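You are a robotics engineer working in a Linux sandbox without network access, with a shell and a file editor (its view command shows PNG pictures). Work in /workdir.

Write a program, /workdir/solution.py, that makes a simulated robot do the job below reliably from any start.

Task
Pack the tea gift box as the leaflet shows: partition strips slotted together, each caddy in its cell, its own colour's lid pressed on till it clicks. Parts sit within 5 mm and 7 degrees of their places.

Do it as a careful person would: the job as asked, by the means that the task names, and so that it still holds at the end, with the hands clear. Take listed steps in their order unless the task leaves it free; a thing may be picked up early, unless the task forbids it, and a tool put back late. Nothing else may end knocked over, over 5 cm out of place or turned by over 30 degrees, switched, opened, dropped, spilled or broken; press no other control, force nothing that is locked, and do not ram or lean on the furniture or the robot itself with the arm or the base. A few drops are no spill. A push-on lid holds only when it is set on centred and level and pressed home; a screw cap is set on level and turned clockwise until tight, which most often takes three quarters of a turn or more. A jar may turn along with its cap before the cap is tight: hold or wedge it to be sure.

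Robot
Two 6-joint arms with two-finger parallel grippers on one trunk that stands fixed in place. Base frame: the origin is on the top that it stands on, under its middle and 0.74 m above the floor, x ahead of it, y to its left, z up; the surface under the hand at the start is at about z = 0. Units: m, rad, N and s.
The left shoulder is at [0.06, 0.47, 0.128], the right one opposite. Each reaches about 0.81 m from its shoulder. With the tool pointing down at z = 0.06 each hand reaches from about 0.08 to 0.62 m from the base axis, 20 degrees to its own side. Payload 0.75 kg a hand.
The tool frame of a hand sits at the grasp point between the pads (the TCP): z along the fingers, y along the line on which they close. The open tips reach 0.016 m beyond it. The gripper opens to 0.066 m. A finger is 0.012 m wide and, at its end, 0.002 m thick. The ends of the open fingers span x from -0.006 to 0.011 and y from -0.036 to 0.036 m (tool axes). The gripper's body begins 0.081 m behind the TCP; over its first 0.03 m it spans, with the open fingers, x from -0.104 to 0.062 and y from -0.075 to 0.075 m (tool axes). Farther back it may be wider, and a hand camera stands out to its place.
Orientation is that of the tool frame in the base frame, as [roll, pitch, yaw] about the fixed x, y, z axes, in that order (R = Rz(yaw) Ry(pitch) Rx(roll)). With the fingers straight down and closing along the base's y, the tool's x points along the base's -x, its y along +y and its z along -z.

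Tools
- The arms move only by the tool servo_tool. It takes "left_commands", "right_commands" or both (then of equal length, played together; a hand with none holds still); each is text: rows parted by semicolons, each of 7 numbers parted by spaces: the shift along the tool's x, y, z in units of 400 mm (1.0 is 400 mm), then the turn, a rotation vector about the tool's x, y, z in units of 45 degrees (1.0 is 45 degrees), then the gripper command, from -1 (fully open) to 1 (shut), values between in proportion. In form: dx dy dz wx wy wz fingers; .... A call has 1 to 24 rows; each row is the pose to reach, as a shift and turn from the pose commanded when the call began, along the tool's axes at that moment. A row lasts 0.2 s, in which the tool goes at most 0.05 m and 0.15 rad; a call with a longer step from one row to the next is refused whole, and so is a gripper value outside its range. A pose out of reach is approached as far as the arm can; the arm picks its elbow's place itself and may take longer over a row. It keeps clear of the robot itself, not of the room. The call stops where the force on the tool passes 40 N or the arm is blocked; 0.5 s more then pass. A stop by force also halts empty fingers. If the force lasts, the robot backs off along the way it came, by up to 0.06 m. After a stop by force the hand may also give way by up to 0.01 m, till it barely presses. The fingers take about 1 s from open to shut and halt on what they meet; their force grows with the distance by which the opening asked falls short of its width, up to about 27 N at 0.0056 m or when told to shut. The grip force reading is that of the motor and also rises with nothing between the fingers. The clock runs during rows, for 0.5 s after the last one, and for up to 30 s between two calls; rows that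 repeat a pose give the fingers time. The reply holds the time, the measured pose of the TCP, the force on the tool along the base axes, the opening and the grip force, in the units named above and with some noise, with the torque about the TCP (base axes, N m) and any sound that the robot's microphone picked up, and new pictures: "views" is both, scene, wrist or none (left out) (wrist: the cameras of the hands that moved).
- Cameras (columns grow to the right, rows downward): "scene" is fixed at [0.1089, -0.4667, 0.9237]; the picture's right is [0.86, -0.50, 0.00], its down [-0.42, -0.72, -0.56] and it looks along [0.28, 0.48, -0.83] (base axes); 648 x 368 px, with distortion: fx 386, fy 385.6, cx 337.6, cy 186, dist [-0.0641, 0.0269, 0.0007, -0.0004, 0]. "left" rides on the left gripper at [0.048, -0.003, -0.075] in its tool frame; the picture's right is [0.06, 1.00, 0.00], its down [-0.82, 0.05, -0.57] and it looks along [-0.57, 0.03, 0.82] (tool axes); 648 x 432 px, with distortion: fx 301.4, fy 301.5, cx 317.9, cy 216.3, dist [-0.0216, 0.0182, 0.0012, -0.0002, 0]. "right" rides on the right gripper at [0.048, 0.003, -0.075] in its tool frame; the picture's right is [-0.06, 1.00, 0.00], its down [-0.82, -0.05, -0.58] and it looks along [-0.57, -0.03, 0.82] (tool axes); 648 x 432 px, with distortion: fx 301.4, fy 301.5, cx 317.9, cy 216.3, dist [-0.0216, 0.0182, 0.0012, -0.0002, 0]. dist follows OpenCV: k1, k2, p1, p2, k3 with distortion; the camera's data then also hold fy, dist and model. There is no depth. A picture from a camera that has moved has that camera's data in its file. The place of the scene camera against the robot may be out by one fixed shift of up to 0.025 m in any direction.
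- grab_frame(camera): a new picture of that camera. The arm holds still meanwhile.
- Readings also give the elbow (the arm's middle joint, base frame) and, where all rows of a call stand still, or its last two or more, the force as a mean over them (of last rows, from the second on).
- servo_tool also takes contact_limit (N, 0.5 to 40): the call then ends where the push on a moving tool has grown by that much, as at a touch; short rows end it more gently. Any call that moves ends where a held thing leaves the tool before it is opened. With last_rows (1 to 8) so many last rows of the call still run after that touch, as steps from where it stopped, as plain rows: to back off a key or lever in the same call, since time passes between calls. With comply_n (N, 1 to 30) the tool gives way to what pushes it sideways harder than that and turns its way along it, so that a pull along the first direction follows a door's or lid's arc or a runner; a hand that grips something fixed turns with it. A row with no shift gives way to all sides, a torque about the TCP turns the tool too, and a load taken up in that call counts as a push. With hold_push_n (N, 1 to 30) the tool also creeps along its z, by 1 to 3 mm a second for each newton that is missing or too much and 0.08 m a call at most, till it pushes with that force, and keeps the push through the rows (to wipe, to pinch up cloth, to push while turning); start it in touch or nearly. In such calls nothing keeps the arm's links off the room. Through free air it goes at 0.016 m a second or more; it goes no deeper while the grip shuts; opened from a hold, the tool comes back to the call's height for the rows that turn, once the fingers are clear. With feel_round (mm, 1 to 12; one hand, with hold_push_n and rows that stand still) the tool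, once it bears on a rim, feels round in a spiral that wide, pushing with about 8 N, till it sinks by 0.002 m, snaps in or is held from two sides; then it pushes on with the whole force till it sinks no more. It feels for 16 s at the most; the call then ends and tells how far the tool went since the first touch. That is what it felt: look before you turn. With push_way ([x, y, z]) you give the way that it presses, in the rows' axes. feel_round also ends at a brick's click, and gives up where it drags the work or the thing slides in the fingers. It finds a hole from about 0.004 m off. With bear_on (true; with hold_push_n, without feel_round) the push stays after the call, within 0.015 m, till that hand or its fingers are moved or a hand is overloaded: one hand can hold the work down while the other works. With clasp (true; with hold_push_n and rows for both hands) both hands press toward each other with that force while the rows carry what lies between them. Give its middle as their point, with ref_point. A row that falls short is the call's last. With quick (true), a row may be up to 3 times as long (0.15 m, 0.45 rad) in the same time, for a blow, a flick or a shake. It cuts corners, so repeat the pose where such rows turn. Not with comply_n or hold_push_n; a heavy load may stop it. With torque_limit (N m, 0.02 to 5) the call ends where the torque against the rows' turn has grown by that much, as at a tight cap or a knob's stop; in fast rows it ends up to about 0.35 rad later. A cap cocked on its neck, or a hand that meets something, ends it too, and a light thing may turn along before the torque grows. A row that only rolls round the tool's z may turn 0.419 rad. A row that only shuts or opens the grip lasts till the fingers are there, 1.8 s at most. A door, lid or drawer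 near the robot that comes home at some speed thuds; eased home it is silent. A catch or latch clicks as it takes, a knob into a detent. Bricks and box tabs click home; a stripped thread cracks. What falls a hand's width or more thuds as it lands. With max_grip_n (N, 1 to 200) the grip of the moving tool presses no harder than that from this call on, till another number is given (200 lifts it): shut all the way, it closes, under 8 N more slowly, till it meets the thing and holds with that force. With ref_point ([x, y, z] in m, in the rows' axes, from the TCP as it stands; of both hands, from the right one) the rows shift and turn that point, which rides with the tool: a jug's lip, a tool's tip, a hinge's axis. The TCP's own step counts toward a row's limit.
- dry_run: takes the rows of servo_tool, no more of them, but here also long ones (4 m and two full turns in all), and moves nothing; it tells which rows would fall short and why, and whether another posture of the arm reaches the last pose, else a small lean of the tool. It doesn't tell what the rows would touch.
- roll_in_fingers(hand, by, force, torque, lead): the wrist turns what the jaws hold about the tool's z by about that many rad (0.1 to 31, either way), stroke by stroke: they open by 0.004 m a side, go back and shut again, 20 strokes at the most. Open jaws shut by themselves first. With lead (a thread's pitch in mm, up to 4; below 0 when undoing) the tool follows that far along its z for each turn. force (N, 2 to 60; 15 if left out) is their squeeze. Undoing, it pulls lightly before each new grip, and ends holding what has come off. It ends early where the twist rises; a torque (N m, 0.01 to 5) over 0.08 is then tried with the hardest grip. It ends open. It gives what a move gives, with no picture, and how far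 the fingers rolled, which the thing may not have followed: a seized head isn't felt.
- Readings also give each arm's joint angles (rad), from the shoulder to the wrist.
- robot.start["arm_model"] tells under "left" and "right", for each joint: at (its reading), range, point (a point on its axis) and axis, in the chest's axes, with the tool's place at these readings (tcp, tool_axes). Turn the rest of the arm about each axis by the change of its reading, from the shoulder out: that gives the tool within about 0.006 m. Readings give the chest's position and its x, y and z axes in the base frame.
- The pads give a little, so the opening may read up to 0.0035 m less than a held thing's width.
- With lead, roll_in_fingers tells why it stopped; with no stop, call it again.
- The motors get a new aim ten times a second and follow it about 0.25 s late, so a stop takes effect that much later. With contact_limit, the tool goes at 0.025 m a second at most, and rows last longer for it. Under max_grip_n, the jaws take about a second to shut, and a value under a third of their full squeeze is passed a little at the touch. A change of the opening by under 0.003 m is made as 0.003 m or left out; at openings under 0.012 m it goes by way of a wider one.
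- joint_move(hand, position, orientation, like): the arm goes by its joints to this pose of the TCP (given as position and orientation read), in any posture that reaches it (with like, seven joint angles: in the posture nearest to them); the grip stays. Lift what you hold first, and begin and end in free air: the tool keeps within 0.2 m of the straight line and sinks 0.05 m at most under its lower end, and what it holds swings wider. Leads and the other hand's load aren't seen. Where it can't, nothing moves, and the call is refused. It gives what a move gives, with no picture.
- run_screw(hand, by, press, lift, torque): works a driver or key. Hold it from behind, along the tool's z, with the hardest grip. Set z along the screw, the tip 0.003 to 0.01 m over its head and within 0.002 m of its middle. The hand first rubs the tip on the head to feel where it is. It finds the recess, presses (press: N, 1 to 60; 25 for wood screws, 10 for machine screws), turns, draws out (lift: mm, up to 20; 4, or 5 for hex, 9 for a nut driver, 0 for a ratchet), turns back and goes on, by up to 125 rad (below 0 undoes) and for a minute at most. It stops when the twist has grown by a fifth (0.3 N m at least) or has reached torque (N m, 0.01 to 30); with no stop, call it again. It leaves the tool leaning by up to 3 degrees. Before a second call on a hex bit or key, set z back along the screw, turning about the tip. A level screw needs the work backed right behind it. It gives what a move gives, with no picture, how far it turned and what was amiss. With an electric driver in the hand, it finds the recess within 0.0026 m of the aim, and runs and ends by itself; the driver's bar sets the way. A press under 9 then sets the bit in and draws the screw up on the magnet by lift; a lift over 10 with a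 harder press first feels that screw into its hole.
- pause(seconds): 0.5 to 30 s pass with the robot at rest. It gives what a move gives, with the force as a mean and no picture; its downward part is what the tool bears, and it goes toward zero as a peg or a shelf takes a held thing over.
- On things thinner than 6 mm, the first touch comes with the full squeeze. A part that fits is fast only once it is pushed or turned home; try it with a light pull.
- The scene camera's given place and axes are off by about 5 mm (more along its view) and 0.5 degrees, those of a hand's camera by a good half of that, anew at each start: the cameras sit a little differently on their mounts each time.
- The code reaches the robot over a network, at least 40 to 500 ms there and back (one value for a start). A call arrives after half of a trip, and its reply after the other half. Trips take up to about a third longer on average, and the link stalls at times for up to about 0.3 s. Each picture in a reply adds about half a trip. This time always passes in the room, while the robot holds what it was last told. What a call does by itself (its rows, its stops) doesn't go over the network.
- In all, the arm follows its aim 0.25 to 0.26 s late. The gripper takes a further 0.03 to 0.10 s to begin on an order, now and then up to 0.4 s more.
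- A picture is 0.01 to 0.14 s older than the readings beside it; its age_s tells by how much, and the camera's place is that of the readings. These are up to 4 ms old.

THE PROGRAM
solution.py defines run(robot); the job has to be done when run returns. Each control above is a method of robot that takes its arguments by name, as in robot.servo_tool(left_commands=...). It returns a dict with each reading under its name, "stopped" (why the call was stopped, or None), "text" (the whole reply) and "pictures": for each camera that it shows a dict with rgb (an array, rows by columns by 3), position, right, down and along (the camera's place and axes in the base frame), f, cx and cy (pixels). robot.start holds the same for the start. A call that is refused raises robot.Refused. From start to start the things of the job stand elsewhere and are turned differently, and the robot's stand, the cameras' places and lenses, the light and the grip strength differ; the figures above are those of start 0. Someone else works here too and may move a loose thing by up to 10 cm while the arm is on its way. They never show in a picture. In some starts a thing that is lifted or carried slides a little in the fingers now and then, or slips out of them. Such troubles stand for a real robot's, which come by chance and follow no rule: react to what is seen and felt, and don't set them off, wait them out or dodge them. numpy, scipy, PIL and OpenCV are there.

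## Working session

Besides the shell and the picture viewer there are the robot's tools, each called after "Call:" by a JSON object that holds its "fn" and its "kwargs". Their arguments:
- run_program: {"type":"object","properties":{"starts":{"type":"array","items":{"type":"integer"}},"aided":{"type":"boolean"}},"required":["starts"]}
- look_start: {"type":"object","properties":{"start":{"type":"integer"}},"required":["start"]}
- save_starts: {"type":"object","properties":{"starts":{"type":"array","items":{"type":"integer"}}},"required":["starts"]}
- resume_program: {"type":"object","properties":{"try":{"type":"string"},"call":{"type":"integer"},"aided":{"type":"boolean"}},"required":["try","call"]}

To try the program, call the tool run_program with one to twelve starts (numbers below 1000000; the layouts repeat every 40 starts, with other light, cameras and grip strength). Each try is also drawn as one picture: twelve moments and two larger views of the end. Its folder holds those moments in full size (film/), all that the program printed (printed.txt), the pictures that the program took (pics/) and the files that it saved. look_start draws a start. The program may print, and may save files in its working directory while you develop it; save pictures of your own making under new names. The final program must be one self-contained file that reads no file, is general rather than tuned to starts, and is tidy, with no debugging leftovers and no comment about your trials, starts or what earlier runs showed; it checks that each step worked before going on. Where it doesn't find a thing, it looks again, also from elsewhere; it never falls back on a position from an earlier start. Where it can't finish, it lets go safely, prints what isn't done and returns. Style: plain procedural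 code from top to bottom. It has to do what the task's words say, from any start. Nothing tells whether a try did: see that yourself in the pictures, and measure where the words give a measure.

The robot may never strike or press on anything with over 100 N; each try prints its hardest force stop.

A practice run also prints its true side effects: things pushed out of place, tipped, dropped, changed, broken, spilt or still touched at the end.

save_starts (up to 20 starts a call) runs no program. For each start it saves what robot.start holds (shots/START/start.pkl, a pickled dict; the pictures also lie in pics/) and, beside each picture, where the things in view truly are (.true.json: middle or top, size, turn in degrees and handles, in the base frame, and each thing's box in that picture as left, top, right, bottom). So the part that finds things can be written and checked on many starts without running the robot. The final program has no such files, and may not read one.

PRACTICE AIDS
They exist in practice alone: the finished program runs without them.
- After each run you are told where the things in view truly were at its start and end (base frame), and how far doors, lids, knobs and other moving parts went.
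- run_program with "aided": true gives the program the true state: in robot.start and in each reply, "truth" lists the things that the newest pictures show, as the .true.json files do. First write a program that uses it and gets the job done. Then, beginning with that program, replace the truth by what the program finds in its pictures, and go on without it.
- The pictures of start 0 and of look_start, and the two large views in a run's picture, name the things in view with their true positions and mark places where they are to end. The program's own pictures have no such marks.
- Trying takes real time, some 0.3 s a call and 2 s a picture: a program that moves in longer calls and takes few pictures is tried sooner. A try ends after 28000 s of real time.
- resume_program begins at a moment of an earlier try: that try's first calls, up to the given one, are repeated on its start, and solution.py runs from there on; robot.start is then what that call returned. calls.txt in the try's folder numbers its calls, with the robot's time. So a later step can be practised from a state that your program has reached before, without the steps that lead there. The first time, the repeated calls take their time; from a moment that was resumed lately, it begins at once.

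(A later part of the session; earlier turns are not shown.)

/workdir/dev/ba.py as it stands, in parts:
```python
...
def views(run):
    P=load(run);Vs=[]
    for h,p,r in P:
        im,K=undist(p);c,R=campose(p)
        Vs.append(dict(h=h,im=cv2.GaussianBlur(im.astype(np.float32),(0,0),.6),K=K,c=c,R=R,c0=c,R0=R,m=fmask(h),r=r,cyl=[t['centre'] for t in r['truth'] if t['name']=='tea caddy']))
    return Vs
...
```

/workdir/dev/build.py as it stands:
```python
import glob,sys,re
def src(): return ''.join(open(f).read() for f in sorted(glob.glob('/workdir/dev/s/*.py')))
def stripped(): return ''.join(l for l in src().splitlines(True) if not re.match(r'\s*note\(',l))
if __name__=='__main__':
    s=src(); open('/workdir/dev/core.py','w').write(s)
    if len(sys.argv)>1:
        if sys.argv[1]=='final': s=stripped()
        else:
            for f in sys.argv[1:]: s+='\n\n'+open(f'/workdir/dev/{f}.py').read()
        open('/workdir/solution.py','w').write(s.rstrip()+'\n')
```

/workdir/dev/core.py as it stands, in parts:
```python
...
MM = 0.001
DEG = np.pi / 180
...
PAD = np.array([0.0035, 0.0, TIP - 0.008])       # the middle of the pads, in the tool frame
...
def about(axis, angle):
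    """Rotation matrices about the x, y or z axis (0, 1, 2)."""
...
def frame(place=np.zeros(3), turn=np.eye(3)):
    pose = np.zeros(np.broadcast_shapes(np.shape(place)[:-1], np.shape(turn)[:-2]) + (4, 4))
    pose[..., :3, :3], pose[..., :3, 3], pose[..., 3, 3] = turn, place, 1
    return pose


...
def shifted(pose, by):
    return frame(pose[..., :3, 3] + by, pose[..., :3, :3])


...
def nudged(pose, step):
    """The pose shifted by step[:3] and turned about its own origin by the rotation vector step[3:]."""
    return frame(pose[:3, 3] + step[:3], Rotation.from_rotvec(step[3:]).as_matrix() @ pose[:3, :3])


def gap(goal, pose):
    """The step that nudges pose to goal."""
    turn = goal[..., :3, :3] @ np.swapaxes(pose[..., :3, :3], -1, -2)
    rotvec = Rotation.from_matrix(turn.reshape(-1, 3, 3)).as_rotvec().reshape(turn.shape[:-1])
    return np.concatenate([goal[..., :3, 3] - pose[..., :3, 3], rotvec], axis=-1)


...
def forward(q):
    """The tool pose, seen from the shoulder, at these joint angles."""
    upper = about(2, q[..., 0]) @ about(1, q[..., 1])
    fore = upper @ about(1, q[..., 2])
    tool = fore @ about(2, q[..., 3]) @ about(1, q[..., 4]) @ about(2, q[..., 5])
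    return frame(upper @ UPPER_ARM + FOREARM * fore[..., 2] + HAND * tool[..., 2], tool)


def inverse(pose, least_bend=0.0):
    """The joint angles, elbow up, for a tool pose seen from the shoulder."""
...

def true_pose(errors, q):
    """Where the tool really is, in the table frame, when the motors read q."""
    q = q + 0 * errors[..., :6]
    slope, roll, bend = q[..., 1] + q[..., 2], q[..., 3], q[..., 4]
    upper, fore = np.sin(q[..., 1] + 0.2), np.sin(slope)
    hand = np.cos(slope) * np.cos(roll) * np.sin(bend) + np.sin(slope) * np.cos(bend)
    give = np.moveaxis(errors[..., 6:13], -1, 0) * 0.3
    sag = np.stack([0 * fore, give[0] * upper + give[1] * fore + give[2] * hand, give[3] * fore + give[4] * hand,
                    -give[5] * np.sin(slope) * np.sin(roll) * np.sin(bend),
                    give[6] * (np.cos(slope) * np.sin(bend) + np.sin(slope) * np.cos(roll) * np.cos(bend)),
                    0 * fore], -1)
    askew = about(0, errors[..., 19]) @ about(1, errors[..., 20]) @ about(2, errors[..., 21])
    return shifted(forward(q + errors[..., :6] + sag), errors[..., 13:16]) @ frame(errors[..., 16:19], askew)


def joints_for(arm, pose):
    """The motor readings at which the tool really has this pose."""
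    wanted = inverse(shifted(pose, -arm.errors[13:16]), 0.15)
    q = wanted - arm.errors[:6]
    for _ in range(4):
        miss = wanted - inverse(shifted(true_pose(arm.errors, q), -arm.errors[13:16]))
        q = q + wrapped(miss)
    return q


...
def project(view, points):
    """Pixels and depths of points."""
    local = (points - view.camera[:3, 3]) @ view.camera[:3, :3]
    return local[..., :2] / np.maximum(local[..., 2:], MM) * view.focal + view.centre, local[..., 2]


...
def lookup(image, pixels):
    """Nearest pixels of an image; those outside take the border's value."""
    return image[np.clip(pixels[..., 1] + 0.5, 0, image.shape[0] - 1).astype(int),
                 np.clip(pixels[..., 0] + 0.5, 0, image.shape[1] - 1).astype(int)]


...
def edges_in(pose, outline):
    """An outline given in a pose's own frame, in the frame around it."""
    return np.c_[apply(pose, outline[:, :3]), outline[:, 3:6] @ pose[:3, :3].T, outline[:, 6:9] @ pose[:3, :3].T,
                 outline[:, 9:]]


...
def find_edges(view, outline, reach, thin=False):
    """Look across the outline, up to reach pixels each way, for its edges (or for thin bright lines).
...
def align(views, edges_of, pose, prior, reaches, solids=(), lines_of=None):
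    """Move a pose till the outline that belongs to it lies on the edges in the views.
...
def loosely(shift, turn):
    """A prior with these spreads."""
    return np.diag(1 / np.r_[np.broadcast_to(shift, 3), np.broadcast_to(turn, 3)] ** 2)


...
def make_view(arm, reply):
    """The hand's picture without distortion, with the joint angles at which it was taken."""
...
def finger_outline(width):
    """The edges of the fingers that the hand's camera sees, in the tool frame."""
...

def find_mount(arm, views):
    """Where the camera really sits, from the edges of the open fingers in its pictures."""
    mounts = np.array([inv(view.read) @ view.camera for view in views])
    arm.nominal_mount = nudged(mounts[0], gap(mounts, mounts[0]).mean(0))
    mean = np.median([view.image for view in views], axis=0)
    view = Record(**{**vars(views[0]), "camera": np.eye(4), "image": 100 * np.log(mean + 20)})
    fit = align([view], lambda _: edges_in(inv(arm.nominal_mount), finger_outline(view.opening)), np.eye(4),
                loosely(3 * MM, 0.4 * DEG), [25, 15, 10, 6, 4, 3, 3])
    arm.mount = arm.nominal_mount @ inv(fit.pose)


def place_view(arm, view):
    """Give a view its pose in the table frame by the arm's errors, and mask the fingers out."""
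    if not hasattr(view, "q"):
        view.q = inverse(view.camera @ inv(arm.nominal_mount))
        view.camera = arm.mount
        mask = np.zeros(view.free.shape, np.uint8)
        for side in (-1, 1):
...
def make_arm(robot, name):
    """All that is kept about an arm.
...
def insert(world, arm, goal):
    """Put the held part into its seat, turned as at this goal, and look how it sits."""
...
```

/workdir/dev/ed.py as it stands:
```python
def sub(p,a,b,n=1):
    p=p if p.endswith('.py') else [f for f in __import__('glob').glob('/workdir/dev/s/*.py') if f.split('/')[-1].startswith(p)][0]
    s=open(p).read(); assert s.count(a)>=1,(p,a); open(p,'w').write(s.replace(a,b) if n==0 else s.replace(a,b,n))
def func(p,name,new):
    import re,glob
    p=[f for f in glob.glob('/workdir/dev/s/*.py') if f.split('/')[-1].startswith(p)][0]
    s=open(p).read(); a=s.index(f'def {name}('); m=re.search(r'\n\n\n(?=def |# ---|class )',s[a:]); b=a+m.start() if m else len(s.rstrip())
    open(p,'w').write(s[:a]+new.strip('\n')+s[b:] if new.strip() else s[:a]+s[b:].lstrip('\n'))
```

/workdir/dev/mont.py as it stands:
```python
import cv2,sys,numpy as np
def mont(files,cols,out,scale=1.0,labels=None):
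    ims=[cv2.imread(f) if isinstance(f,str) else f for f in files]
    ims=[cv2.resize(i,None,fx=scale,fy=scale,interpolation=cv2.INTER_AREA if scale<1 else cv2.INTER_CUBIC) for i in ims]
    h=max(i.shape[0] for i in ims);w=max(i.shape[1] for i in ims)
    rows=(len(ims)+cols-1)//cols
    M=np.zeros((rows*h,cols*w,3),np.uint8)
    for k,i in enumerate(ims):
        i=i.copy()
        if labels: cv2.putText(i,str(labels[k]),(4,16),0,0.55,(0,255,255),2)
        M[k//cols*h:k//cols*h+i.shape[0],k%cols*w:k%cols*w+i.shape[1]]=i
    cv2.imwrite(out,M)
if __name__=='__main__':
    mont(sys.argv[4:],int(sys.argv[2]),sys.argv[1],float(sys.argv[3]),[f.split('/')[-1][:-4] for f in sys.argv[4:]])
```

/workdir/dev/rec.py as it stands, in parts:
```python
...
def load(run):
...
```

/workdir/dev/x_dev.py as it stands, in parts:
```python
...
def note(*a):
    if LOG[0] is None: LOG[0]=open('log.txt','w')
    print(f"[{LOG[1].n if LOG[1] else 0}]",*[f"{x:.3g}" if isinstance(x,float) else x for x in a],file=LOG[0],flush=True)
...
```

```bash
cd /workdir/dev; grep -v -E "GRIP|found|search" /workdir/runs/030_start2003/log.txt | awk -F'[][]' '$2>=290 && $2<458' | sed 's/  */ /g' | cut -c1-130 | grep -v -E "width" | head -120; python - <<'EOF'
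import rec,numpy as np
L=rec.load('030_start2003'); last=None
for k,(n,kw,r) in enumerate(L):
    for t in r.get('truth') or []:
        if 'box' in t['name']:
            c=(tuple(t['centre']),t['yaw'])
            if c!=last: print(k,c,end='; ')
            last=c
EOF
```

```text
[290] look True [ 0.1 0.2 0.6 0. -0.1 0. ]
[290] box 30 1 [ 3.7 -2.2 -0.7]
[290] sight [0.1 0.2 0.6] 83 0.819 0.694 [ 0. -2. -0.2 -0.1 -0.1 -0. ]
[291] look True [ 0.6 -0.4 1.2 -0. -0.3 -0.1]
[291] sight [ 0.6 -0.4 1.2] 56 1 0.789 [-0. -0.3 1.1 0.2 0. -0. ]
[292] look True [ 0.9 -1.2 0.4 -0.2 -0.1 -0.2]
[292] sight [ 0.9 -1.2 0.4] 56 1 0.789 [-0. -0.1 -0.1 -0.1 0.1 0. ]
[295] hover 2 [ 0.3 0. 0.9 -0. -0.2 -0.1] [ 1.8 -0.2 2.2 0.3 -0.4 -0.3]
[297] down [-1. 0.4 -1.2 -0.1 0.4 0.5] 7.7 [ 0.3 -0.5 -0.2]
[301] grip 42 0.143 0.273 [ 1.4 -0.1 -1.8 0.1 -1.9 -0. ] [ 1.6 -0.1 -1.9 0.1 -1.9 -0. ]
[301] look True [ 0.7 0.1 0.5 -0.1 -0.1 -0.1]
[301] box 21 1 [ 3.5 -1.6 -0.7]
[309] hover 7 [ 0.6 0.2 -1.6 0.1 -0.3 0. ] [ 0.7 1.2 3.7 0.3 -0.5 0.3]
[311] down [ -0.1 -1.1 -11. -0.7 0.4 0.4] 12.3 [ 0.2 -0.3 -2.3]
[311] JAM 11
[313] grip 44 0.25 0.548 [ 0.3 -0.2 -3.7 0. 7.5 -0. ] [-0.1 -0.2 -3.2 0. 7.5 -0. ]
[313] look True [ 0.2 0.1 0.2 -0.1 -0.1 -0. ]
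[313] box 22 1 [ 3.6 -1.8 -0.7]
[316] hover 2 [-0.3 -0.1 -0.5 -0.2 0.3 0. ] [ 0.6 0.6 2.9 0.3 -0.3 0.1]
[318] down [ -1. -1.4 -12.9 -0.7 0.8 0.2] 11 [-0.9 -1.6 -3.1]
[318] JAM 12.9
[320] grip 42 0.31 0.381 [ 0.4 -0. 0.2 -0. 0.1 0. ] [ 1.1 -0. 0.5 0. -1.1 -0. ]
[320] look True [ 0.6 -0.1 0.3 -0. -0.1 -0.1]
[320] box 18 0.944 [ 3.3 -1.7 -0.7]
[327] hover 6 [-0. 0.4 0.8 0.1 -0.1 -0.2] [ 0.4 -0.1 2.6 0.2 -0.1 0. ]
[328] down [ -0.6 -1.4 -12. -0.5 0.3 -0.1] 11.2 [ 0. -1.1 -0.4]
[328] JAM 12
[330] grip 42 0.381 0.405 [ 0.2 -0. 0.1 0. 0.1 -0. ] [ 0.5 -0. 0.2 0.1 1.4 -0. ]
[330] look True [ 0.3 -0.1 0.1 -0. -0. -0. ]
[330] box 18 0.889 [ 3.5 -1.7 -0.7]
[334] hover 3 [-0.3 -0.2 -1. -0.2 -0. -0. ] [-0.9 1.5 2.2 0.2 -0.3 0.2]
[338] down [ 0.7 -1.6 -11.5 -0.8 0.2 0. ] 12.5 [ 0.2 -3.4 -9. ]
[338] JAM 11.5
[340] grip 42 0.286 0.326 [ 0.3 -0. 0.1 0. 0.1 -0. ] [ 1. -0. 0.8 0.1 -2.5 -0. ]
[340] look True [ 0.3 -0. 0.2 -0. -0.1 -0. ]
[340] box 18 0.944 [ 3.6 -1.7 -0.7]
[344] hover 3 [-0.1 -0.5 2.2 -0.1 -0.2 0.1] [-0.2 -0.1 0.7 0.1 -0.1 -0. ]
[346] down [ -0.3 -2.9 -11.5 -0.7 0.4 0.1] 11.5 [-0.6 -2.8 -5.3]
[346] JAM 11.5
[348] grip 43 0.302 0.419 [ 0.1 -0. 0.1 0.1 0.1 -0. ] [ 0.6 -0. 0.7 0.1 -2.1 -0. ]
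[348] look True [ 0.3 -0.3 0.1 -0. -0.1 -0. ]
[348] box 17 0.882 [ 3.6 -1.6 -0.7]
[350] hover 1 [ 0.1 0.4 -1.1 0.1 -0. 0.4] [ 0.8 -0. 0.3 0.1 -0. 0.1]
[352] down [ 0.4 -1.9 -10. -0.6 0.5 -0.1] 11 [ 1.4 -2.6 -5.5]
[352] JAM 10
[353] TROUBLE it does not go in
[356] grip 43 0.233 0.525 [-1.4 -0.1 -1.6 -0. 8.8 -0. ] [-1.3 -0.1 -0.8 -0. 8.8 -0. ]
[356] look True [ 0.4 -0.7 0. -0.1 -0.1 0. ]
[361] hover 4 [ 0.2 0.5 0.2 0.2 0.1 -0.2] [0.1 0.6 0.8 0.2 0.1 0.1]
[362] down [-0.9 -0.5 -4.2 -0.5 0.3 -0.1] 11.5 [-0.5 0.2 -2.2]
[367] look True [ 0.1 0.6 1.2 0.1 0. -0.1]
[368] look True [-0.5 0.3 0.6 0.1 0. -0. ]
[368] box 190 0.995 [ 3.8 -1. -0.7]
[368] plan lid red right (-24,-167,30 h0 l20 r-0) (33,79,94 h89 l20 r0)
[369] look True [-1. -0.4 0.1 -0.1 0.1 -0.1]
[369] box 54 0.833 [ 4.1 -1.7 -0.7]
[369] sight [-1. -0.4 0.1] 97 0.804 0.696 [ 1.2 2.6 -0.1 0.1 0.1 -0. ]
[370] look True [-0.7 -0.5 -0.1 -0. -0.2 -0.1]
[370] sight [-0.7 -0.5 -0.1] 56 0.964 0.761 [-0.4 0. 0. -0. -0. -0. ]
[371] look True [-0.4 -1.3 0.4 -0. -0.2 -0.2]
[371] box 41 0.463 [ 4. -1.2 -0.8]
[371] sight [-0.4 -1.3 0.4] 56 0.964 0.761 [-0.2 0.3 0.2 -0. -0. -0. ]
[373] hover 1 [ 0.4 -0.5 0.3 0.4 -0.2 0. ] [ 1.1 -0.8 0.2 0. -0.1 0.1]
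[376] down [-0.6 -0.7 -1.9 0. 0.3 -0.2] 13.9 [ 0.5 -2.4 -3. ]
[380] grip 44 0.227 0.295 [-0.2 -0.1 -0. 0. -0.1 -0. ] [-0.2 -0.1 -0.2 0. -2. -0. ]
[380] look True [-0.7 -1.2 0.1 -0.1 0. -0.2]
[380] box 48 0.833 [ 4.2 -1.5 -0.7]
[388] hover 7 [-0.9 -0.2 1. 0.1 0.1 -0.2] [ 1.9 -1. 3.6 0.3 -0.2 -0.1]
[392] down [-0.5 0.1 -9.1 -0.2 0.2 0.2] 5.6 [ 0.3 -0.8 -5.2]
[392] JAM 9.05
[394] grip 44 0.227 0.279 [-0.2 -0.1 -0.1 0. -0. -0. ] [ 0.2 -0.1 -2.3 0.1 1.9 -0. ]
[394] look True [-0.7 -1. -0. -0.1 0.1 -0.2]
[394] box 49 0.837 [ 4.8 -1.5 -0.9]
[402] hover 7 [-1.2 0.5 0.5 -0. 0. 0.2] [-0. 0.3 3.1 -0.1 -0.1 0.1]
[410] down [ 0.7 -0.6 -9.2 -0.8 0. 0.1] 9.9 [-2.3 -2.8 -9. ]
[410] JAM 9.16
[412] grip 44 0.227 0.295 [ 0.1 0. -0. -0. -0. 0. ] [ 0.6 -0.1 -2. 0.1 -0.6 -0. ]
[412] look True [-1.1 -1.5 -0.5 -0.3 0.1 0. ]
[412] box 51 0.647 [ 5.3 0. -1. ]
[420] hover 7 [ 0.9 0.9 5.4 0.7 -0.5 0.2] [-0.8 0.3 1.7 0.3 -0.1 0.4]
[426] down [ 1.1 -1.4 -7.7 -0.8 -0.2 0.1] 16.2 [ 0.8 -4. -9. ]
[426] JAM 7.75
[428] grip 44 0.182 0.214 [-0.3 -0. -0.1 0. -0. -0. ] [ 1.9 -0.1 -2.4 0. -1.6 -0. ]
[428] look True [-1.1 -0.6 -0.5 -0.1 0.1 -0.1]
[428] box 49 0.857 [ 5.4 -0.2 -0.9]
[430] hover 1 [ 0.4 0.1 1.9 0.3 -0.1 -0.2] [ 0.5 0.1 3. 0.4 -0.1 -0.3]
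[437] down [ 0.5 -1.7 -7.5 -0.7 -0.1 0.1] 6.4 [ 3.3 -4. -9. ]
[437] JAM 7.45
[439] grip 44 0.182 0.311 [ 1.5 -0.1 -0.3 0. -3.1 -0. ] [ 1.7 -0.1 -0.5 0. -3.1 -0. ]
[439] look True [-0.8 -0. 0.1 -0.1 0.1 -0. ]
[439] box 50 0.24 [ 6.1 -0.2 -1. ]
[447] hover 7 [31.1 39.7 9.6 0.1 0.6 -3.9] [ 4. 4. 9. 1. 1. -1.]
[448] TROUBLE row 9 steps farther than a row can; nothing moved
[451] STOP stopped in row 7 (right hand): the force on the tool passed its limit at 47 N (the readings are from after the stop); t
[451] grip 44 0.159 0.196 [ 0. 0.1 -0.1 -0. -0. 0. ] [ 1.7 -0.1 2.6 0. 1.4 -0. ]
[451] look True [-0.6 -0.7 0.3 -0.1 -0. -0.1]
[451] box 34 0 [ 5.4 -0.2 -0.9]
[452] STOP stopped in row 8 (right hand): the force on the tool passed its limit at 40 N (the readings are from after the stop); t
[453] STOP stopped in row 8 (right hand): the force on the tool passed its limit at 40 N (the readings are from after the stop); t
[453] hover 1 [-10.8 -8.7 -39.9 -3.2 4.5 -0.7] [-2.7 -2.7 -6. -0.7 0.7 -0.7]
[454] STOP stopped in row 8 (right hand): the force on the tool passed its limit at 40 N (the readings are from after the stop); t
[454] down [-11.5 -9.5 -47.8 -3.5 5.1 -0.7] 2.7 [-4. -4. -9.]
```

```bash
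cd /workdir/dev; cat > t_mount.py <<'EOF'
import core,sys,glob,json,pickle; from core import *
from PIL import Image
from mont import mont
core.note=lambda *a:None
np.set_printoptions(linewidth=200,suppress=True,precision=1)
ref=pickle.load(open(glob.glob('/workdir/runs/028_start*/w00.pkl')[0],'rb'))[0]
NOM={a.name:a.nominal_mount for a in ref.arms}
class R: start={f'{h}_{k}':v for h,s in (('left',1),('right',-1)) for k,v in (('position',[.32,.148*s,.23]),('orientation',[np.pi,0,np.pi]))}
def load(arm,f,width=.066):
    name=arm.name; p=json.load(open(f[:-4]+'.json')); p['rgb']=np.array(Image.open(f).convert('RGB'))
    cam=frame(np.array(p['position']),Rotation.from_matrix(np.transpose([p['right'],p['down'],p['along']])).as_matrix()); t=cam@inv(NOM[name])
    return make_view(arm,{'pictures':{name:p},name+'_position':t[:3,3],name+'_orientation':Rotation.from_matrix(t[:3,:3]).as_euler('xyz'),name+'_gripper_width':width,'time':int(f.split('/')[-1][:-4].split('_')[0])})
def files(d,name): return [f for f in sorted(glob.glob(f'{d}/pics/*_{name}.png'),key=lambda f:int(f.split('/')[-1].split('_')[0])) if not f.split('/')[-1].startswith('000')]
def draw(arm,views,mounts):
    im=np.median([v.image for v in views],axis=0); im=np.clip((100*np.log(im+20)-330)*1.3,0,255).astype(np.uint8)[:,:,::-1]
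    im=cv2.resize(im,None,fx=2,fy=2,interpolation=cv2.INTER_CUBIC)
    for m,c in zip(mounts,((0,0,255),(0,255,0))):
        v=Record(**{**vars(views[0]),'camera':m})
        for p in project(v,finger_outline(.066)[:,:3])[0]: cv2.circle(im,tuple(np.int32(p*2+.5)),1,c,-1)
    return im[200:800,200:1100]
if __name__=='__main__':
    d=glob.glob('/workdir/runs/'+sys.argv[1])[0]; ims=[]
    for name in ('left','right'):
        arm=make_arm(R,name); views=[load(arm,f) for f in files(d,name)[:13]]
        find_mount(arm,views[:4]); g=gap(arm.mount,arm.nominal_mount); print(name,g/[MM,MM,MM,DEG,DEG,DEG])
        ims.append(draw(arm,views[:4],[arm.mount,arm.nominal_mount]))
    mont(ims,2,'/workdir/tmp/m1.png')
EOF
python t_mount.py 030_start2003; python t_mount.py 029_start2003; python - <<'EOF'
import pickle,glob,core; from core import *
np.set_printoptions(linewidth=200,suppress=True,precision=1)
G=[]
for f in sorted(glob.glob('/workdir/runs/02[4678]_start*/w00.pkl'))+['/workdir/runs/030_start2003/w00.pkl']:
    w=pickle.load(open(f,'rb'))[0]
    G+=[gap(a.mount,a.nominal_mount)/[MM,MM,MM,DEG,DEG,DEG] for a in w.arms]
G=np.array(G); print(len(G),'mean',G[:-2].mean(0),'std',G[:-2].std(0),'max',np.abs(G[:-2]).max(0)); print(G[-2:])
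EOF
```

```text
left [ 2.3  0.2 -4.4  0.3  0.2 -0. ]
right [ 3.2  1.   2.  -0.4  0.2  0.1]
left [ 2.3  0.2 -4.4  0.3  0.2 -0. ]
right [ 3.2  1.   2.  -0.4  0.2  0.1]
98 mean [-0.   0.1 -0.2 -0.1  0.   0. ] std [2.1 1.5 2.9 0.3 0.2 0.1] max [6.1 3.5 8.3 0.8 0.5 0.2]
[[ 2.3  0.2 -4.5  0.4  0.1 -0.1]
 [ 3.1  1.5  1.9 -0.4  0.2  0.1]]
```

View /workdir/tmp/m1.png

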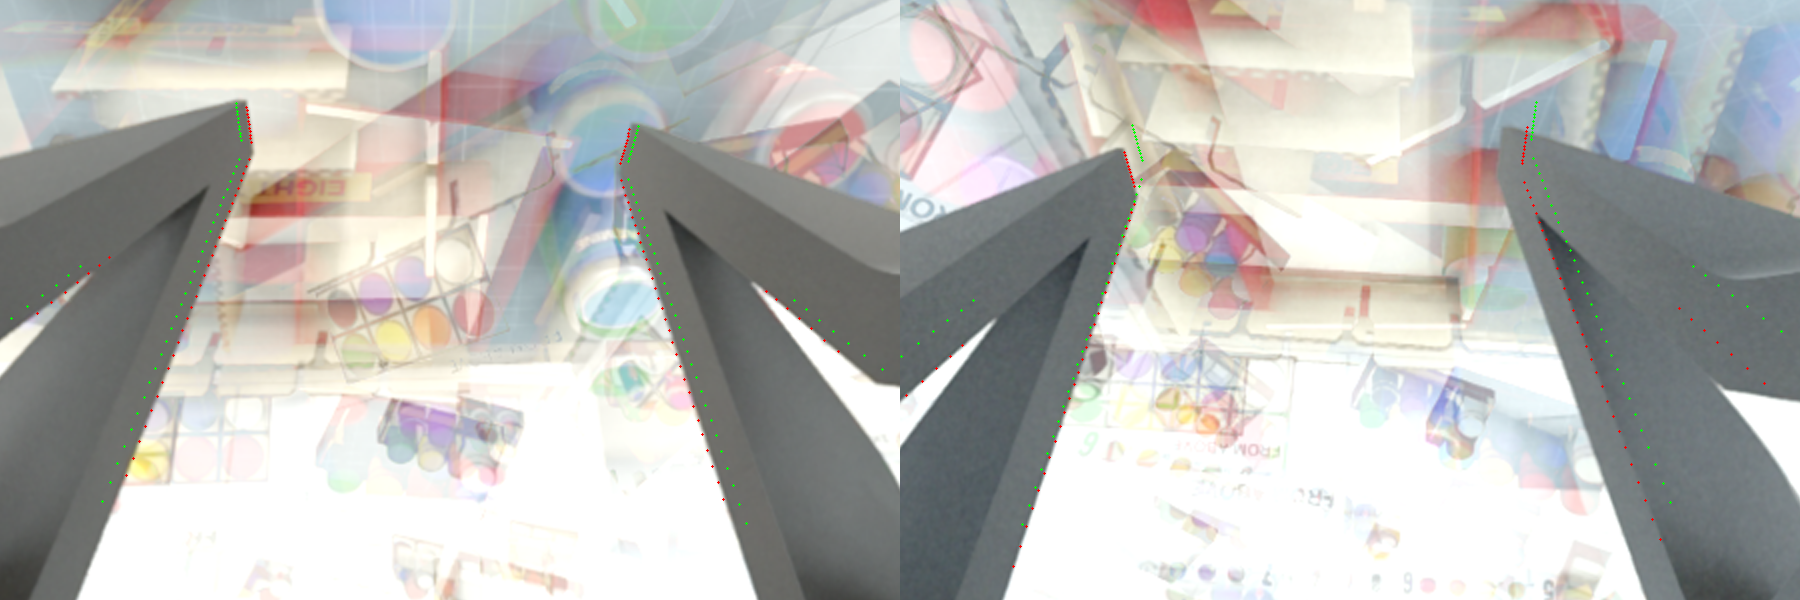

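```bash
cd /workdir/dev; python - <<'EOF'
import rec,numpy as np
np.set_printoptions(linewidth=200,suppress=True,precision=3)
L=rec.load('030_start2003')
for k in range(436,456):
    n,kw,r=L[k]
    rows=kw.get('right_commands','')
    last=np.array(rows.split(';')[-1].split(),float) if rows else None
    print(k,n,len(rows.split(';')),(last[:6]*[400,400,400,45,45,45]).round(1) if rows else kw.get('position'),'|',np.array(r['right_position']),np.array(r['right_contact_force']).round(0),r['right_gripper_width'],np.array(r['right_joint angles']).round(2),[x for x in r if 'reach' in x or 'heard' in x], (r['stopped'] or '')[:30])
print(L[440][2]['text'][:900])
EOF
```

```text
436 servo_tool 2 [ 1.6 -1.   2.5 -0.2  0.3  0.5] | [0.441 0.036 0.113] [-15. -14.   6.] 0.0448 [ 0.81  0.92  0.    0.56  0.38  1.37 -0.68] [] 
437 servo_tool 2 [-0.6  0.4  0.3 -0.5 -0.1 -0. ] | [0.442 0.037 0.113] [-15. -14.   6.] 0.0448 [ 0.81  0.93  0.    0.54  0.38  1.38 -0.68] [] 
438 servo_tool 4 [ -8.2   3.3 -21.1   0.    0.3  -0.8] | [0.445 0.031 0.119] [-15. -15.  -4.] 0.0448 [ 0.8   0.98  0.    0.4   0.37  1.49 -0.66] [] 
439 servo_tool 2 [-9.2  5.2 -6.7  0.5 -0.9 -0.9] | [0.443 0.036 0.13 ] [-6. -6.  0.] 0.0448 [ 0.81  1.03  0.    0.27  0.36  1.55 -0.64] [] 
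440 servo_tool 4 [49.8 24.9  7.8  0.6  5.  -3.1] | [ 0.412 -0.004  0.093] [16. 17.  1.] 0.0444 [ 0.82  0.73  0.    0.95  0.32  1.27 -0.78] [] 
441 servo_tool 10 [-0.2 -0.4 -2.1 -0.4 -0.5  0.4] | [ 0.414 -0.     0.111] [14. 16. 10.] 0.0444 [ 0.82  0.7   0.    0.96  0.33  1.25 -0.8 ] [] 
442 servo_tool 10 [-0.4  0.1 -1.6 -0.2 -0.2  0.4] | [ 0.412 -0.001  0.104] [14. 15.  8.] 0.0437 [ 0.82  0.71  0.    0.95  0.34  1.26 -0.79] [] 
443 servo_tool 11 [-0.5  0.  -1.6 -0.2 -0.3  0.4] | [ 0.41  -0.002  0.101] [16. 18.  3.] 0.0423 [ 0.82  0.71  0.    0.97  0.35  1.26 -0.79] [] 
444 servo_tool 11 [-0.1 -0.3  0.6  0.1 -0.1 -0. ] | [ 0.41  -0.     0.102] [14. 16.  5.] 0.042 [ 0.82  0.72  0.    0.95  0.34  1.27 -0.78] [] 
445 servo_tool 10 [ 0.3 -0.   0.6 -0.1  0.   0. ] | [ 0.409 -0.001  0.102] [10. 11.  2.] 0.042 [ 0.82  0.71  0.    0.95  0.34  1.27 -0.78] [] 
446 servo_tool 10 [-0.  -0.3  0.6  0.1 -0.  -0. ] | [ 0.413 -0.     0.11 ] [14. 16.  9.] 0.042 [ 0.82  0.7   0.    0.95  0.35  1.26 -0.78] [] 
447 servo_tool 10 [ 0.3  0.   0.6 -0.1  0.   0.1] | [ 0.412 -0.001  0.108] [14. 15.  7.] 0.042 [ 0.82  0.7   0.    0.97  0.35  1.25 -0.78] [] 
448 servo_tool 10 [ 1.9 -1.6  7.4  0.  -0.   0.1] | [ 0.415 -0.001  0.092] [15. 16.  1.] 0.042 [ 0.81  0.73  0.    0.96  0.35  1.24 -0.79] [] 
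449 servo_tool 5 [-27.4   2.1 -53.8   1.7  -2.5   4.1] | [ 0.417 -0.     0.141] [ 1.  1. -6.] 0.042 [ 0.81  0.7   0.    0.86  0.34  1.34 -0.66] [] 
450 servo_tool 17 [223.2  10.5 -58.5  28.2  -1.4  86.3] | [ 0.381 -0.22   0.117] [10.  8. -2.] 0.042 [ 0.7   0.07  0.    1.88 -0.09  0.96  0.88] [] 
451 servo_tool 7 [ 15.9 -13.9  84.    1.5  -0.2   1.2] | [ 0.392 -0.218  0.074] [-4. -3.  1.] 0.0409 [ 0.7   0.13  0.    1.98 -0.15  0.73  0.95] [] stopped in row 7 (right hand):
452 servo_tool 8 [ 16.5 -13.9  32.8   2.9   2.5   0.6] | [ 0.394 -0.217  0.074] [-0. -0.  3.] 0.0409 [ 0.7   0.13  0.    1.98 -0.17  0.71  0.96] [] stopped in row 8 (right hand):
453 servo_tool 9 [ 21.1 -17.2  34.7   3.6   3.8   1.1] | [ 0.395 -0.217  0.074] [-1. -0.  3.] 0.0409 [ 0.7   0.13  0.    1.99 -0.17  0.7   0.97] [] stopped in row 8 (right hand):
454 servo_tool 11 [ 25.9 -21.7  44.4   4.8   4.2   1. ] | [ 0.396 -0.216  0.074] [-1. -0.  3.] 0.0409 [ 0.7   0.13  0.    1.99 -0.18  0.69  0.98] [] stopped in row 8 (right hand):
455 servo_tool 3 [-4.5  3.8 -6.8 -0.9 -0.8  0.1] | [ 0.396 -0.217  0.074] [-0. -0. -8.] 0.057 [ 0.7   0.13  0.    1.99 -0.18  0.69  0.97] [] 
time: 688.4
left_position: [0.2376, 0.3246, 0.2183]
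left_orientation: [-3.083, 0.024, 2.525]
left_contact_force: [-0.1, -0.7, 0.7]
left_torque: [0.03, 0.01, 0.05]
left_gripper_width: 0.0563
left_gripper_force: 0.0
left_joint angles: [0.634, -0.445, 0.0, 2.04, 0.059, 1.524, 0.016]
left_elbow: [-0.0009, 0.5148, 0.4237]
right_position: [0.412, -0.0036, 0.0932]
right_orientation: [3.041, 0.351, -1.618]
right_contact_force: [16.3, 16.7, 0.9]
right_torque: [-0.12, 0.27, 0.08]
right_gripper_width: 0.0444
right_gripper_force: 29.1
right_joint angles: [0.822, 0.73, 0.0, 0.949, 0.316, 1.272, -0.785]
right_elbow: [0.226, -0.291, 0.312]
right joints allow a turn about the tool's z of: [3.84, -2.269]
chest position: [0.0002, 0.0, 0.1279]
chest axes: [[1.0, 0.0, 0.0], [0.0, 1.0, 0.0], [0.0, 0.0, 1.0]]
```

```bash
cd /workdir/dev; cp core.py core_029.py; cat > /tmp/e.py <<'EOF'
import sys,re,glob; sys.path.insert(0,'/workdir/dev')
from ed import sub, func
func('20','true_pose','''
def joint_errors(errors, q):
    """By how much the joints really differ from the readings q: their zeros, and their sag under gravity."""
    q = q + 0 * errors[..., :6]
    slope, roll, bend = q[..., 1] + q[..., 2], q[..., 3], q[..., 4]
    upper, fore = np.sin(q[..., 1] + 0.2), np.sin(slope)
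    hand = np.cos(slope) * np.cos(roll) * np.sin(bend) + np.sin(slope) * np.cos(bend)
    give = np.moveaxis(errors[..., 6:13], -1, 0) * 0.3
    sag = np.stack([0 * fore, give[0] * upper + give[1] * fore + give[2] * hand, give[3] * fore + give[4] * hand,
                    -give[5] * np.sin(slope) * np.sin(roll) * np.sin(bend),
                    give[6] * (np.cos(slope) * np.sin(bend) + np.sin(slope) * np.cos(roll) * np.cos(bend)),
                    0 * fore], -1)
    return errors[..., :6] + sag


def hand_error(errors):
    """The real tool's pose in the frame that the joints give it."""
    return frame(errors[..., 16:19], about(0, errors[..., 19]) @ about(1, errors[..., 20]) @ about(2, errors[..., 21]))


def true_pose(errors, q):
    """Where the tool really is, in the table frame, when the motors read q."""
    return shifted(forward(q + joint_errors(errors, q)), errors[..., 13:16]) @ hand_error(errors)
''')
func('20','joints_for','''
def joints_for(arm, pose):
    """The motor readings at which the tool really has this pose, or comes nearest to it with the elbow still bent."""
    q = wanted = inverse(shifted(pose @ inv(hand_error(arm.errors)), -arm.errors[13:16]), least_bend=0.15)
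    for _ in range(4):
        q = wanted - joint_errors(arm.errors, q)
    return q
''')
func('40','find_mount','''
def find_mount(arm, views):
    """Where the camera really sits, from the edges of the open fingers in its pictures."""
    mounts = np.array([inv(view.read) @ view.camera for view in views])
    arm.nominal_mount = nudged(mounts[0], gap(mounts, mounts[0]).mean(0))
    still = np.median([view.image for view in views], axis=0)
    view = Record(**{**vars(views[0]), "camera": np.eye(4), "image": 100 * np.log(still + 20)})
    outline = edges_in(inv(arm.nominal_mount), finger_outline(view.opening))
    # The fingers have inner edges too: first find the shift at which the whole outline is darkest on its inside.
    shifts = np.array(list(product(np.arange(-12, 13) * MM, repeat=3)))
    outside, inside = (lookup(view.image.mean(-1), project(view, edge + shifts[:, None])[0])
                       for edge in (outline[:, :3] - MM * outline[:, 6:9], outline[:, :3] + MM * outline[:, 6:9]))
    start = frame(shifts[np.argmax((outside - inside).mean(1))])
    fit = align([view], lambda _: outline.copy(), start, loosely(3 * MM, 0.4 * DEG), (6, 4, 3, 3))
    note("mount", arm.name, fit.share, gap(arm.nominal_mount @ inv(fit.pose), arm.nominal_mount) / [MM, MM, MM, DEG, DEG, DEG])
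    arm.mount = arm.nominal_mount @ inv(fit.pose)
''')
EOF
python /tmp/e.py; python build.py; cat > t_ik.py <<'EOF'
import core,core_029,pickle,glob; from core import *
rng=np.random.default_rng(0); worst=np.zeros(2); diff=0
for f in ['/workdir/runs/030_start2003/w08.pkl']+sorted(glob.glob('/workdir/runs/028_start*/w12.pkl')):
    for arm in pickle.load(open(f,'rb'))[0].arms:
        q=rng.uniform([-1,0,.4,-1,.5,-2],[1,1,2.,1,1.8,2],(2000,6)); P=true_pose(arm.errors,q)
        diff=max(diff,np.abs(joints_for(arm,P)-q).max()); assert np.allclose(P,core_029.true_pose(arm.errors,q))
        q[:,2]=rng.uniform(.2,.45,2000); P=shifted(true_pose(arm.errors,q),rng.normal(0,.003,(2000,3)))
        e=[norm(gap(P,true_pose(arm.errors,m.joints_for(arm,P)))[:,:3],axis=1).max()/MM for m in (core_029,core)]
        worst=np.maximum(worst,e)
print('round trip',diff,'worst miss near full stretch, old/new (mm)',worst)
EOF
python t_ik.py
cat > t_mount2.py <<'EOF'
from t_mount import *; import core_029
def share(arm,views,m):
    v=Record(**{**vars(views[0]),'camera':m,'image':100*np.log(np.median([v.image for v in views],axis=0)+20)})
    *_,miss,s=find_edges(v,finger_outline(.066),3); return np.mean((abs(miss)<1.2)&(s>7))
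seen=set(); out=[]
for d in sorted(glob.glob('/workdir/runs/0[0-3]*_start*'))[::-1]:
    s=d.split('start')[1]
    if s in seen or int(d.split('/')[-1][:3])<12: continue
    for name in ('left','right'):
        F=files(d,name)
        if len(F)<13: continue
        seen.add(s); arm=make_arm(R,name); views=[load(arm,f) for f in F[:13]]
        core_029.find_mount(arm,views[:4]); old=arm.mount
        res=[]
        for n in (4,13):
            find_mount(arm,views[:n]); res.append(arm.mount)
        dd=[norm((m@inv(old)@frame(PAD))[:3,3]-PAD)/MM for m in res]
        sh=[share(arm,views,m) for m in [old]+res]; out.append(dd+sh)
        if max(dd)>.6 or min(sh)<.75: print(s,name,np.round(dd,1),np.round(np.array(sh)*100),gap(res[1],arm.nominal_mount)/[MM,MM,MM,DEG,DEG,DEG])
out=np.array(out); print(len(out),'median',np.median(out,0)*[10,10,100,100,100],'min share',out[:,2:].min(0)*100)
EOF
time python t_mount2.py
```

```text
round trip 8.294478437420594e-10 worst miss near full stretch, old/new (mm) [62.8614806  13.67755064]
2003 right [7.2 7.3] [71. 90. 99.] [ 6.3  3.  -4.1 -0.7  0.2  0.1]
2010 left [7.9 0. ] [97. 76. 96.] [ 2.8 -2.  -2.7  0.8  0.1 -0.2]
2009 right [14.9  0.1] [97. 61. 97.] [ 4.7 -0.7 -3.7 -0.4  0.3  0.1]
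2004 left [17.9  0.1] [99. 60. 99.] [ 0.1 -1.1 -2.7  0.7 -0.  -0.2]
2004 right [7.8 0.1] [99. 77. 99.] [ 1.4  1.1  2.2 -0.5  0.   0.1]
2000 left [8.8 0.1] [100.  76. 100.] [ 0.4  1.  -2.3  0.3 -0.  -0. ]
1024 right [8.7 0. ] [100.  70. 100.] [-2.8 -1.   0.4 -0.4 -0.2  0.1]
1023 left [15.1  0.1] [100.  63. 100.] [ 3.   1.5 -3.1  0.1  0.1  0.1]
1019 left [16.  16.7] [99. 62. 61.] [ 4.2  0.7 13.2  0.2  0.  -0. ]
1009 right [8.  0.1] [99. 66. 99.] [ 1.8 -3.4  3.   0.   0.3  0. ]
32 right [8.  0.1] [100.  75. 100.] [ 1.  -1.7  5.  -0.2  0.   0.1]
25 right [12.5  0.1] [95. 50. 96.] [ 6.9  0.7 -2.1 -0.1  0.5 -0. ]
23 right [8.1 0.1] [100.  77. 100.] [ 0.2 -0.8  1.1 -0.3  0.1  0. ]
22 left [8.7 0.1] [100.  73. 100.] [ 1.3 -1.2  2.3  0.3  0.1  0. ]
16 left [16.4  0.1] [97. 62. 97.] [ 1.7 -2.  -4.2  0.6 -0.  -0.1]
34 right [7.5 0.1] [99. 77. 96.] [ 0.8  2.2  3.6 -0.6  0.1  0.2]
3 right [8.5 0.1] [100.  67. 100.] [-0.4 -2.7  0.9 -0.1 -0.  -0. ]
12 left [16.1  0. ] [100.  61. 100.] [ 1.8 -2.2 -3.6  0.3  0.   0.1]
12 right [7.8 0.1] [99. 69. 99.] [ 0.2  1.1 -0.1 -0.4 -0.1 -0. ]
120 median [  0.3   0.9 100.  100.  100. ] min share [70.8 50.  61.3]
real	2m10.365s
user	2m0.417s
sys	0m9.355s
```

```bash
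cd /workdir/dev; cat > /tmp/e.py <<'EOF'
import sys,re,glob; sys.path.insert(0,'/workdir/dev')
from ed import sub, func
func('40','find_mount','''
def find_mount(arm, views):
    """Where the camera really sits, from the edges of the open fingers in its pictures."""
    mounts = np.array([inv(view.read) @ view.camera for view in views])
    arm.nominal_mount = nudged(mounts[0], gap(mounts, mounts[0]).mean(0))
    still = np.median([view.image for view in views], axis=0)
    view = Record(**{**vars(views[0]), "camera": np.eye(4), "image": 100 * np.log(still + 20)})
    outline = edges_in(inv(arm.nominal_mount), finger_outline(view.opening))
    # A fit may settle on the fingers' inner edges, so it is begun from many places.
    fits = [align([view], lambda _: outline.copy(), frame(np.array(shift) * MM), loosely(3 * MM, 0.4 * DEG),
                  (15, 10, 6, 4, 3, 3)) for shift in product((0, -4, 4), repeat=3)]
    best = max(fits, key=lambda fit: fit.share)
    fit = align([view], lambda _: outline.copy(), best.pose, loosely(3 * MM, 0.4 * DEG), (3, 3))
    note("mount", arm.name, fit.share, sum(fit.share > best.share - 0.05 for fit in fits))
    arm.mount = arm.nominal_mount @ inv(fit.pose)
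''')
EOF
python /tmp/e.py; python build.py; cat > t_mount2.py <<'EOF'
from t_mount import *; import core_029
N=[]; core.note=lambda *a:N.append(a)
def share(arm,views,m):
    v=Record(**{**vars(views[0]),'camera':m,'image':100*np.log(np.median([v.image for v in views],axis=0)+20)})
    *_,miss,s=find_edges(v,finger_outline(.066),3); return np.mean((abs(miss)<1.2)&(s>7))
seen=set(); out=[]
for d in sorted(glob.glob('/workdir/runs/0[0-3]*_start*'))[::-1]:
    s=d.split('start')[1]
    if s in seen or int(d.split('/')[-1][:3])<12: continue
    for name in ('left','right'):
        F=files(d,name)
        if len(F)<13: continue
        seen.add(s); arm=make_arm(R,name); views=[load(arm,f) for f in F[:13]]
        core_029.find_mount(arm,views[:4]); old=arm.mount
        find_mount(arm,views); m=arm.mount
        dd=norm((m@inv(old)@frame(PAD))[:3,3]-PAD)/MM; ang=norm(gap(m,old)[3:])/DEG
        out.append([dd*10,ang*100,share(arm,views,old)*100,N[-1][2]*100,N[-1][3],*gap(m,arm.nominal_mount)[3:]/DEG*100,*gap(old,arm.nominal_mount)[3:]/DEG*100])
        if dd>.4 or N[-1][2]<.93 or N[-1][3]<8: print(s,name,np.round(out[-1][:5]),gap(m,arm.nominal_mount)/[MM,MM,MM,DEG,DEG,DEG])
out=np.array(out); print(len(out),'median',np.median(out,0),'\nmin',out.min(0),'\nmax',out.max(0),'\nstd',out.std(0))
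EOF
time python t_mount2.py
```

```text
2003 right [73. 50. 71. 99.  4.] [ 6.2  2.7 -4.3 -0.8  0.4  0. ]
2009 right [ 1. 16. 97. 97.  7.] [ 4.5 -0.8 -3.8 -0.4  0.4  0.1]
37 right [ 1.  7. 98. 98.  7.] [ 3.5 -1.9 -6.6 -0.2  0.2 -0. ]
25 right [ 3. 42. 95. 96.  3.] [ 6.6  0.6 -2.4 -0.1  0.9 -0. ]
14 right [ 2. 22. 95. 96.  7.] [ 2.4  2.6 -7.4 -0.8  0.2  0. ]
5 left [ 2. 17. 99. 98.  5.] [-3.7  2.1  7.3  0.2 -0.4  0. ]
13 right [  2.  21. 100. 100.   7.] [-3.6 -0.8  4.7 -0.3 -0.5 -0.1]
120 median [  1.1  11.5 100.  100.   12.   -2.2  -1.3   1.7  -0.6   2.1   3.5] 
min [  0.2   2.4  70.8  95.8   3.  -86.1 -66.9 -26.8 -71.2 -40.8 -19.4] 
max [ 73.4  50.4 100.  100.   17.   91.1  89.6  30.4  76.4  48.9  20.3] 
std [ 6.6  7.   2.9  1.1  2.5 36.8 26.9 12.  31.4 17.5  7.8]
real	1m18.616s
user	1m17.081s
sys	0m3.706s
```

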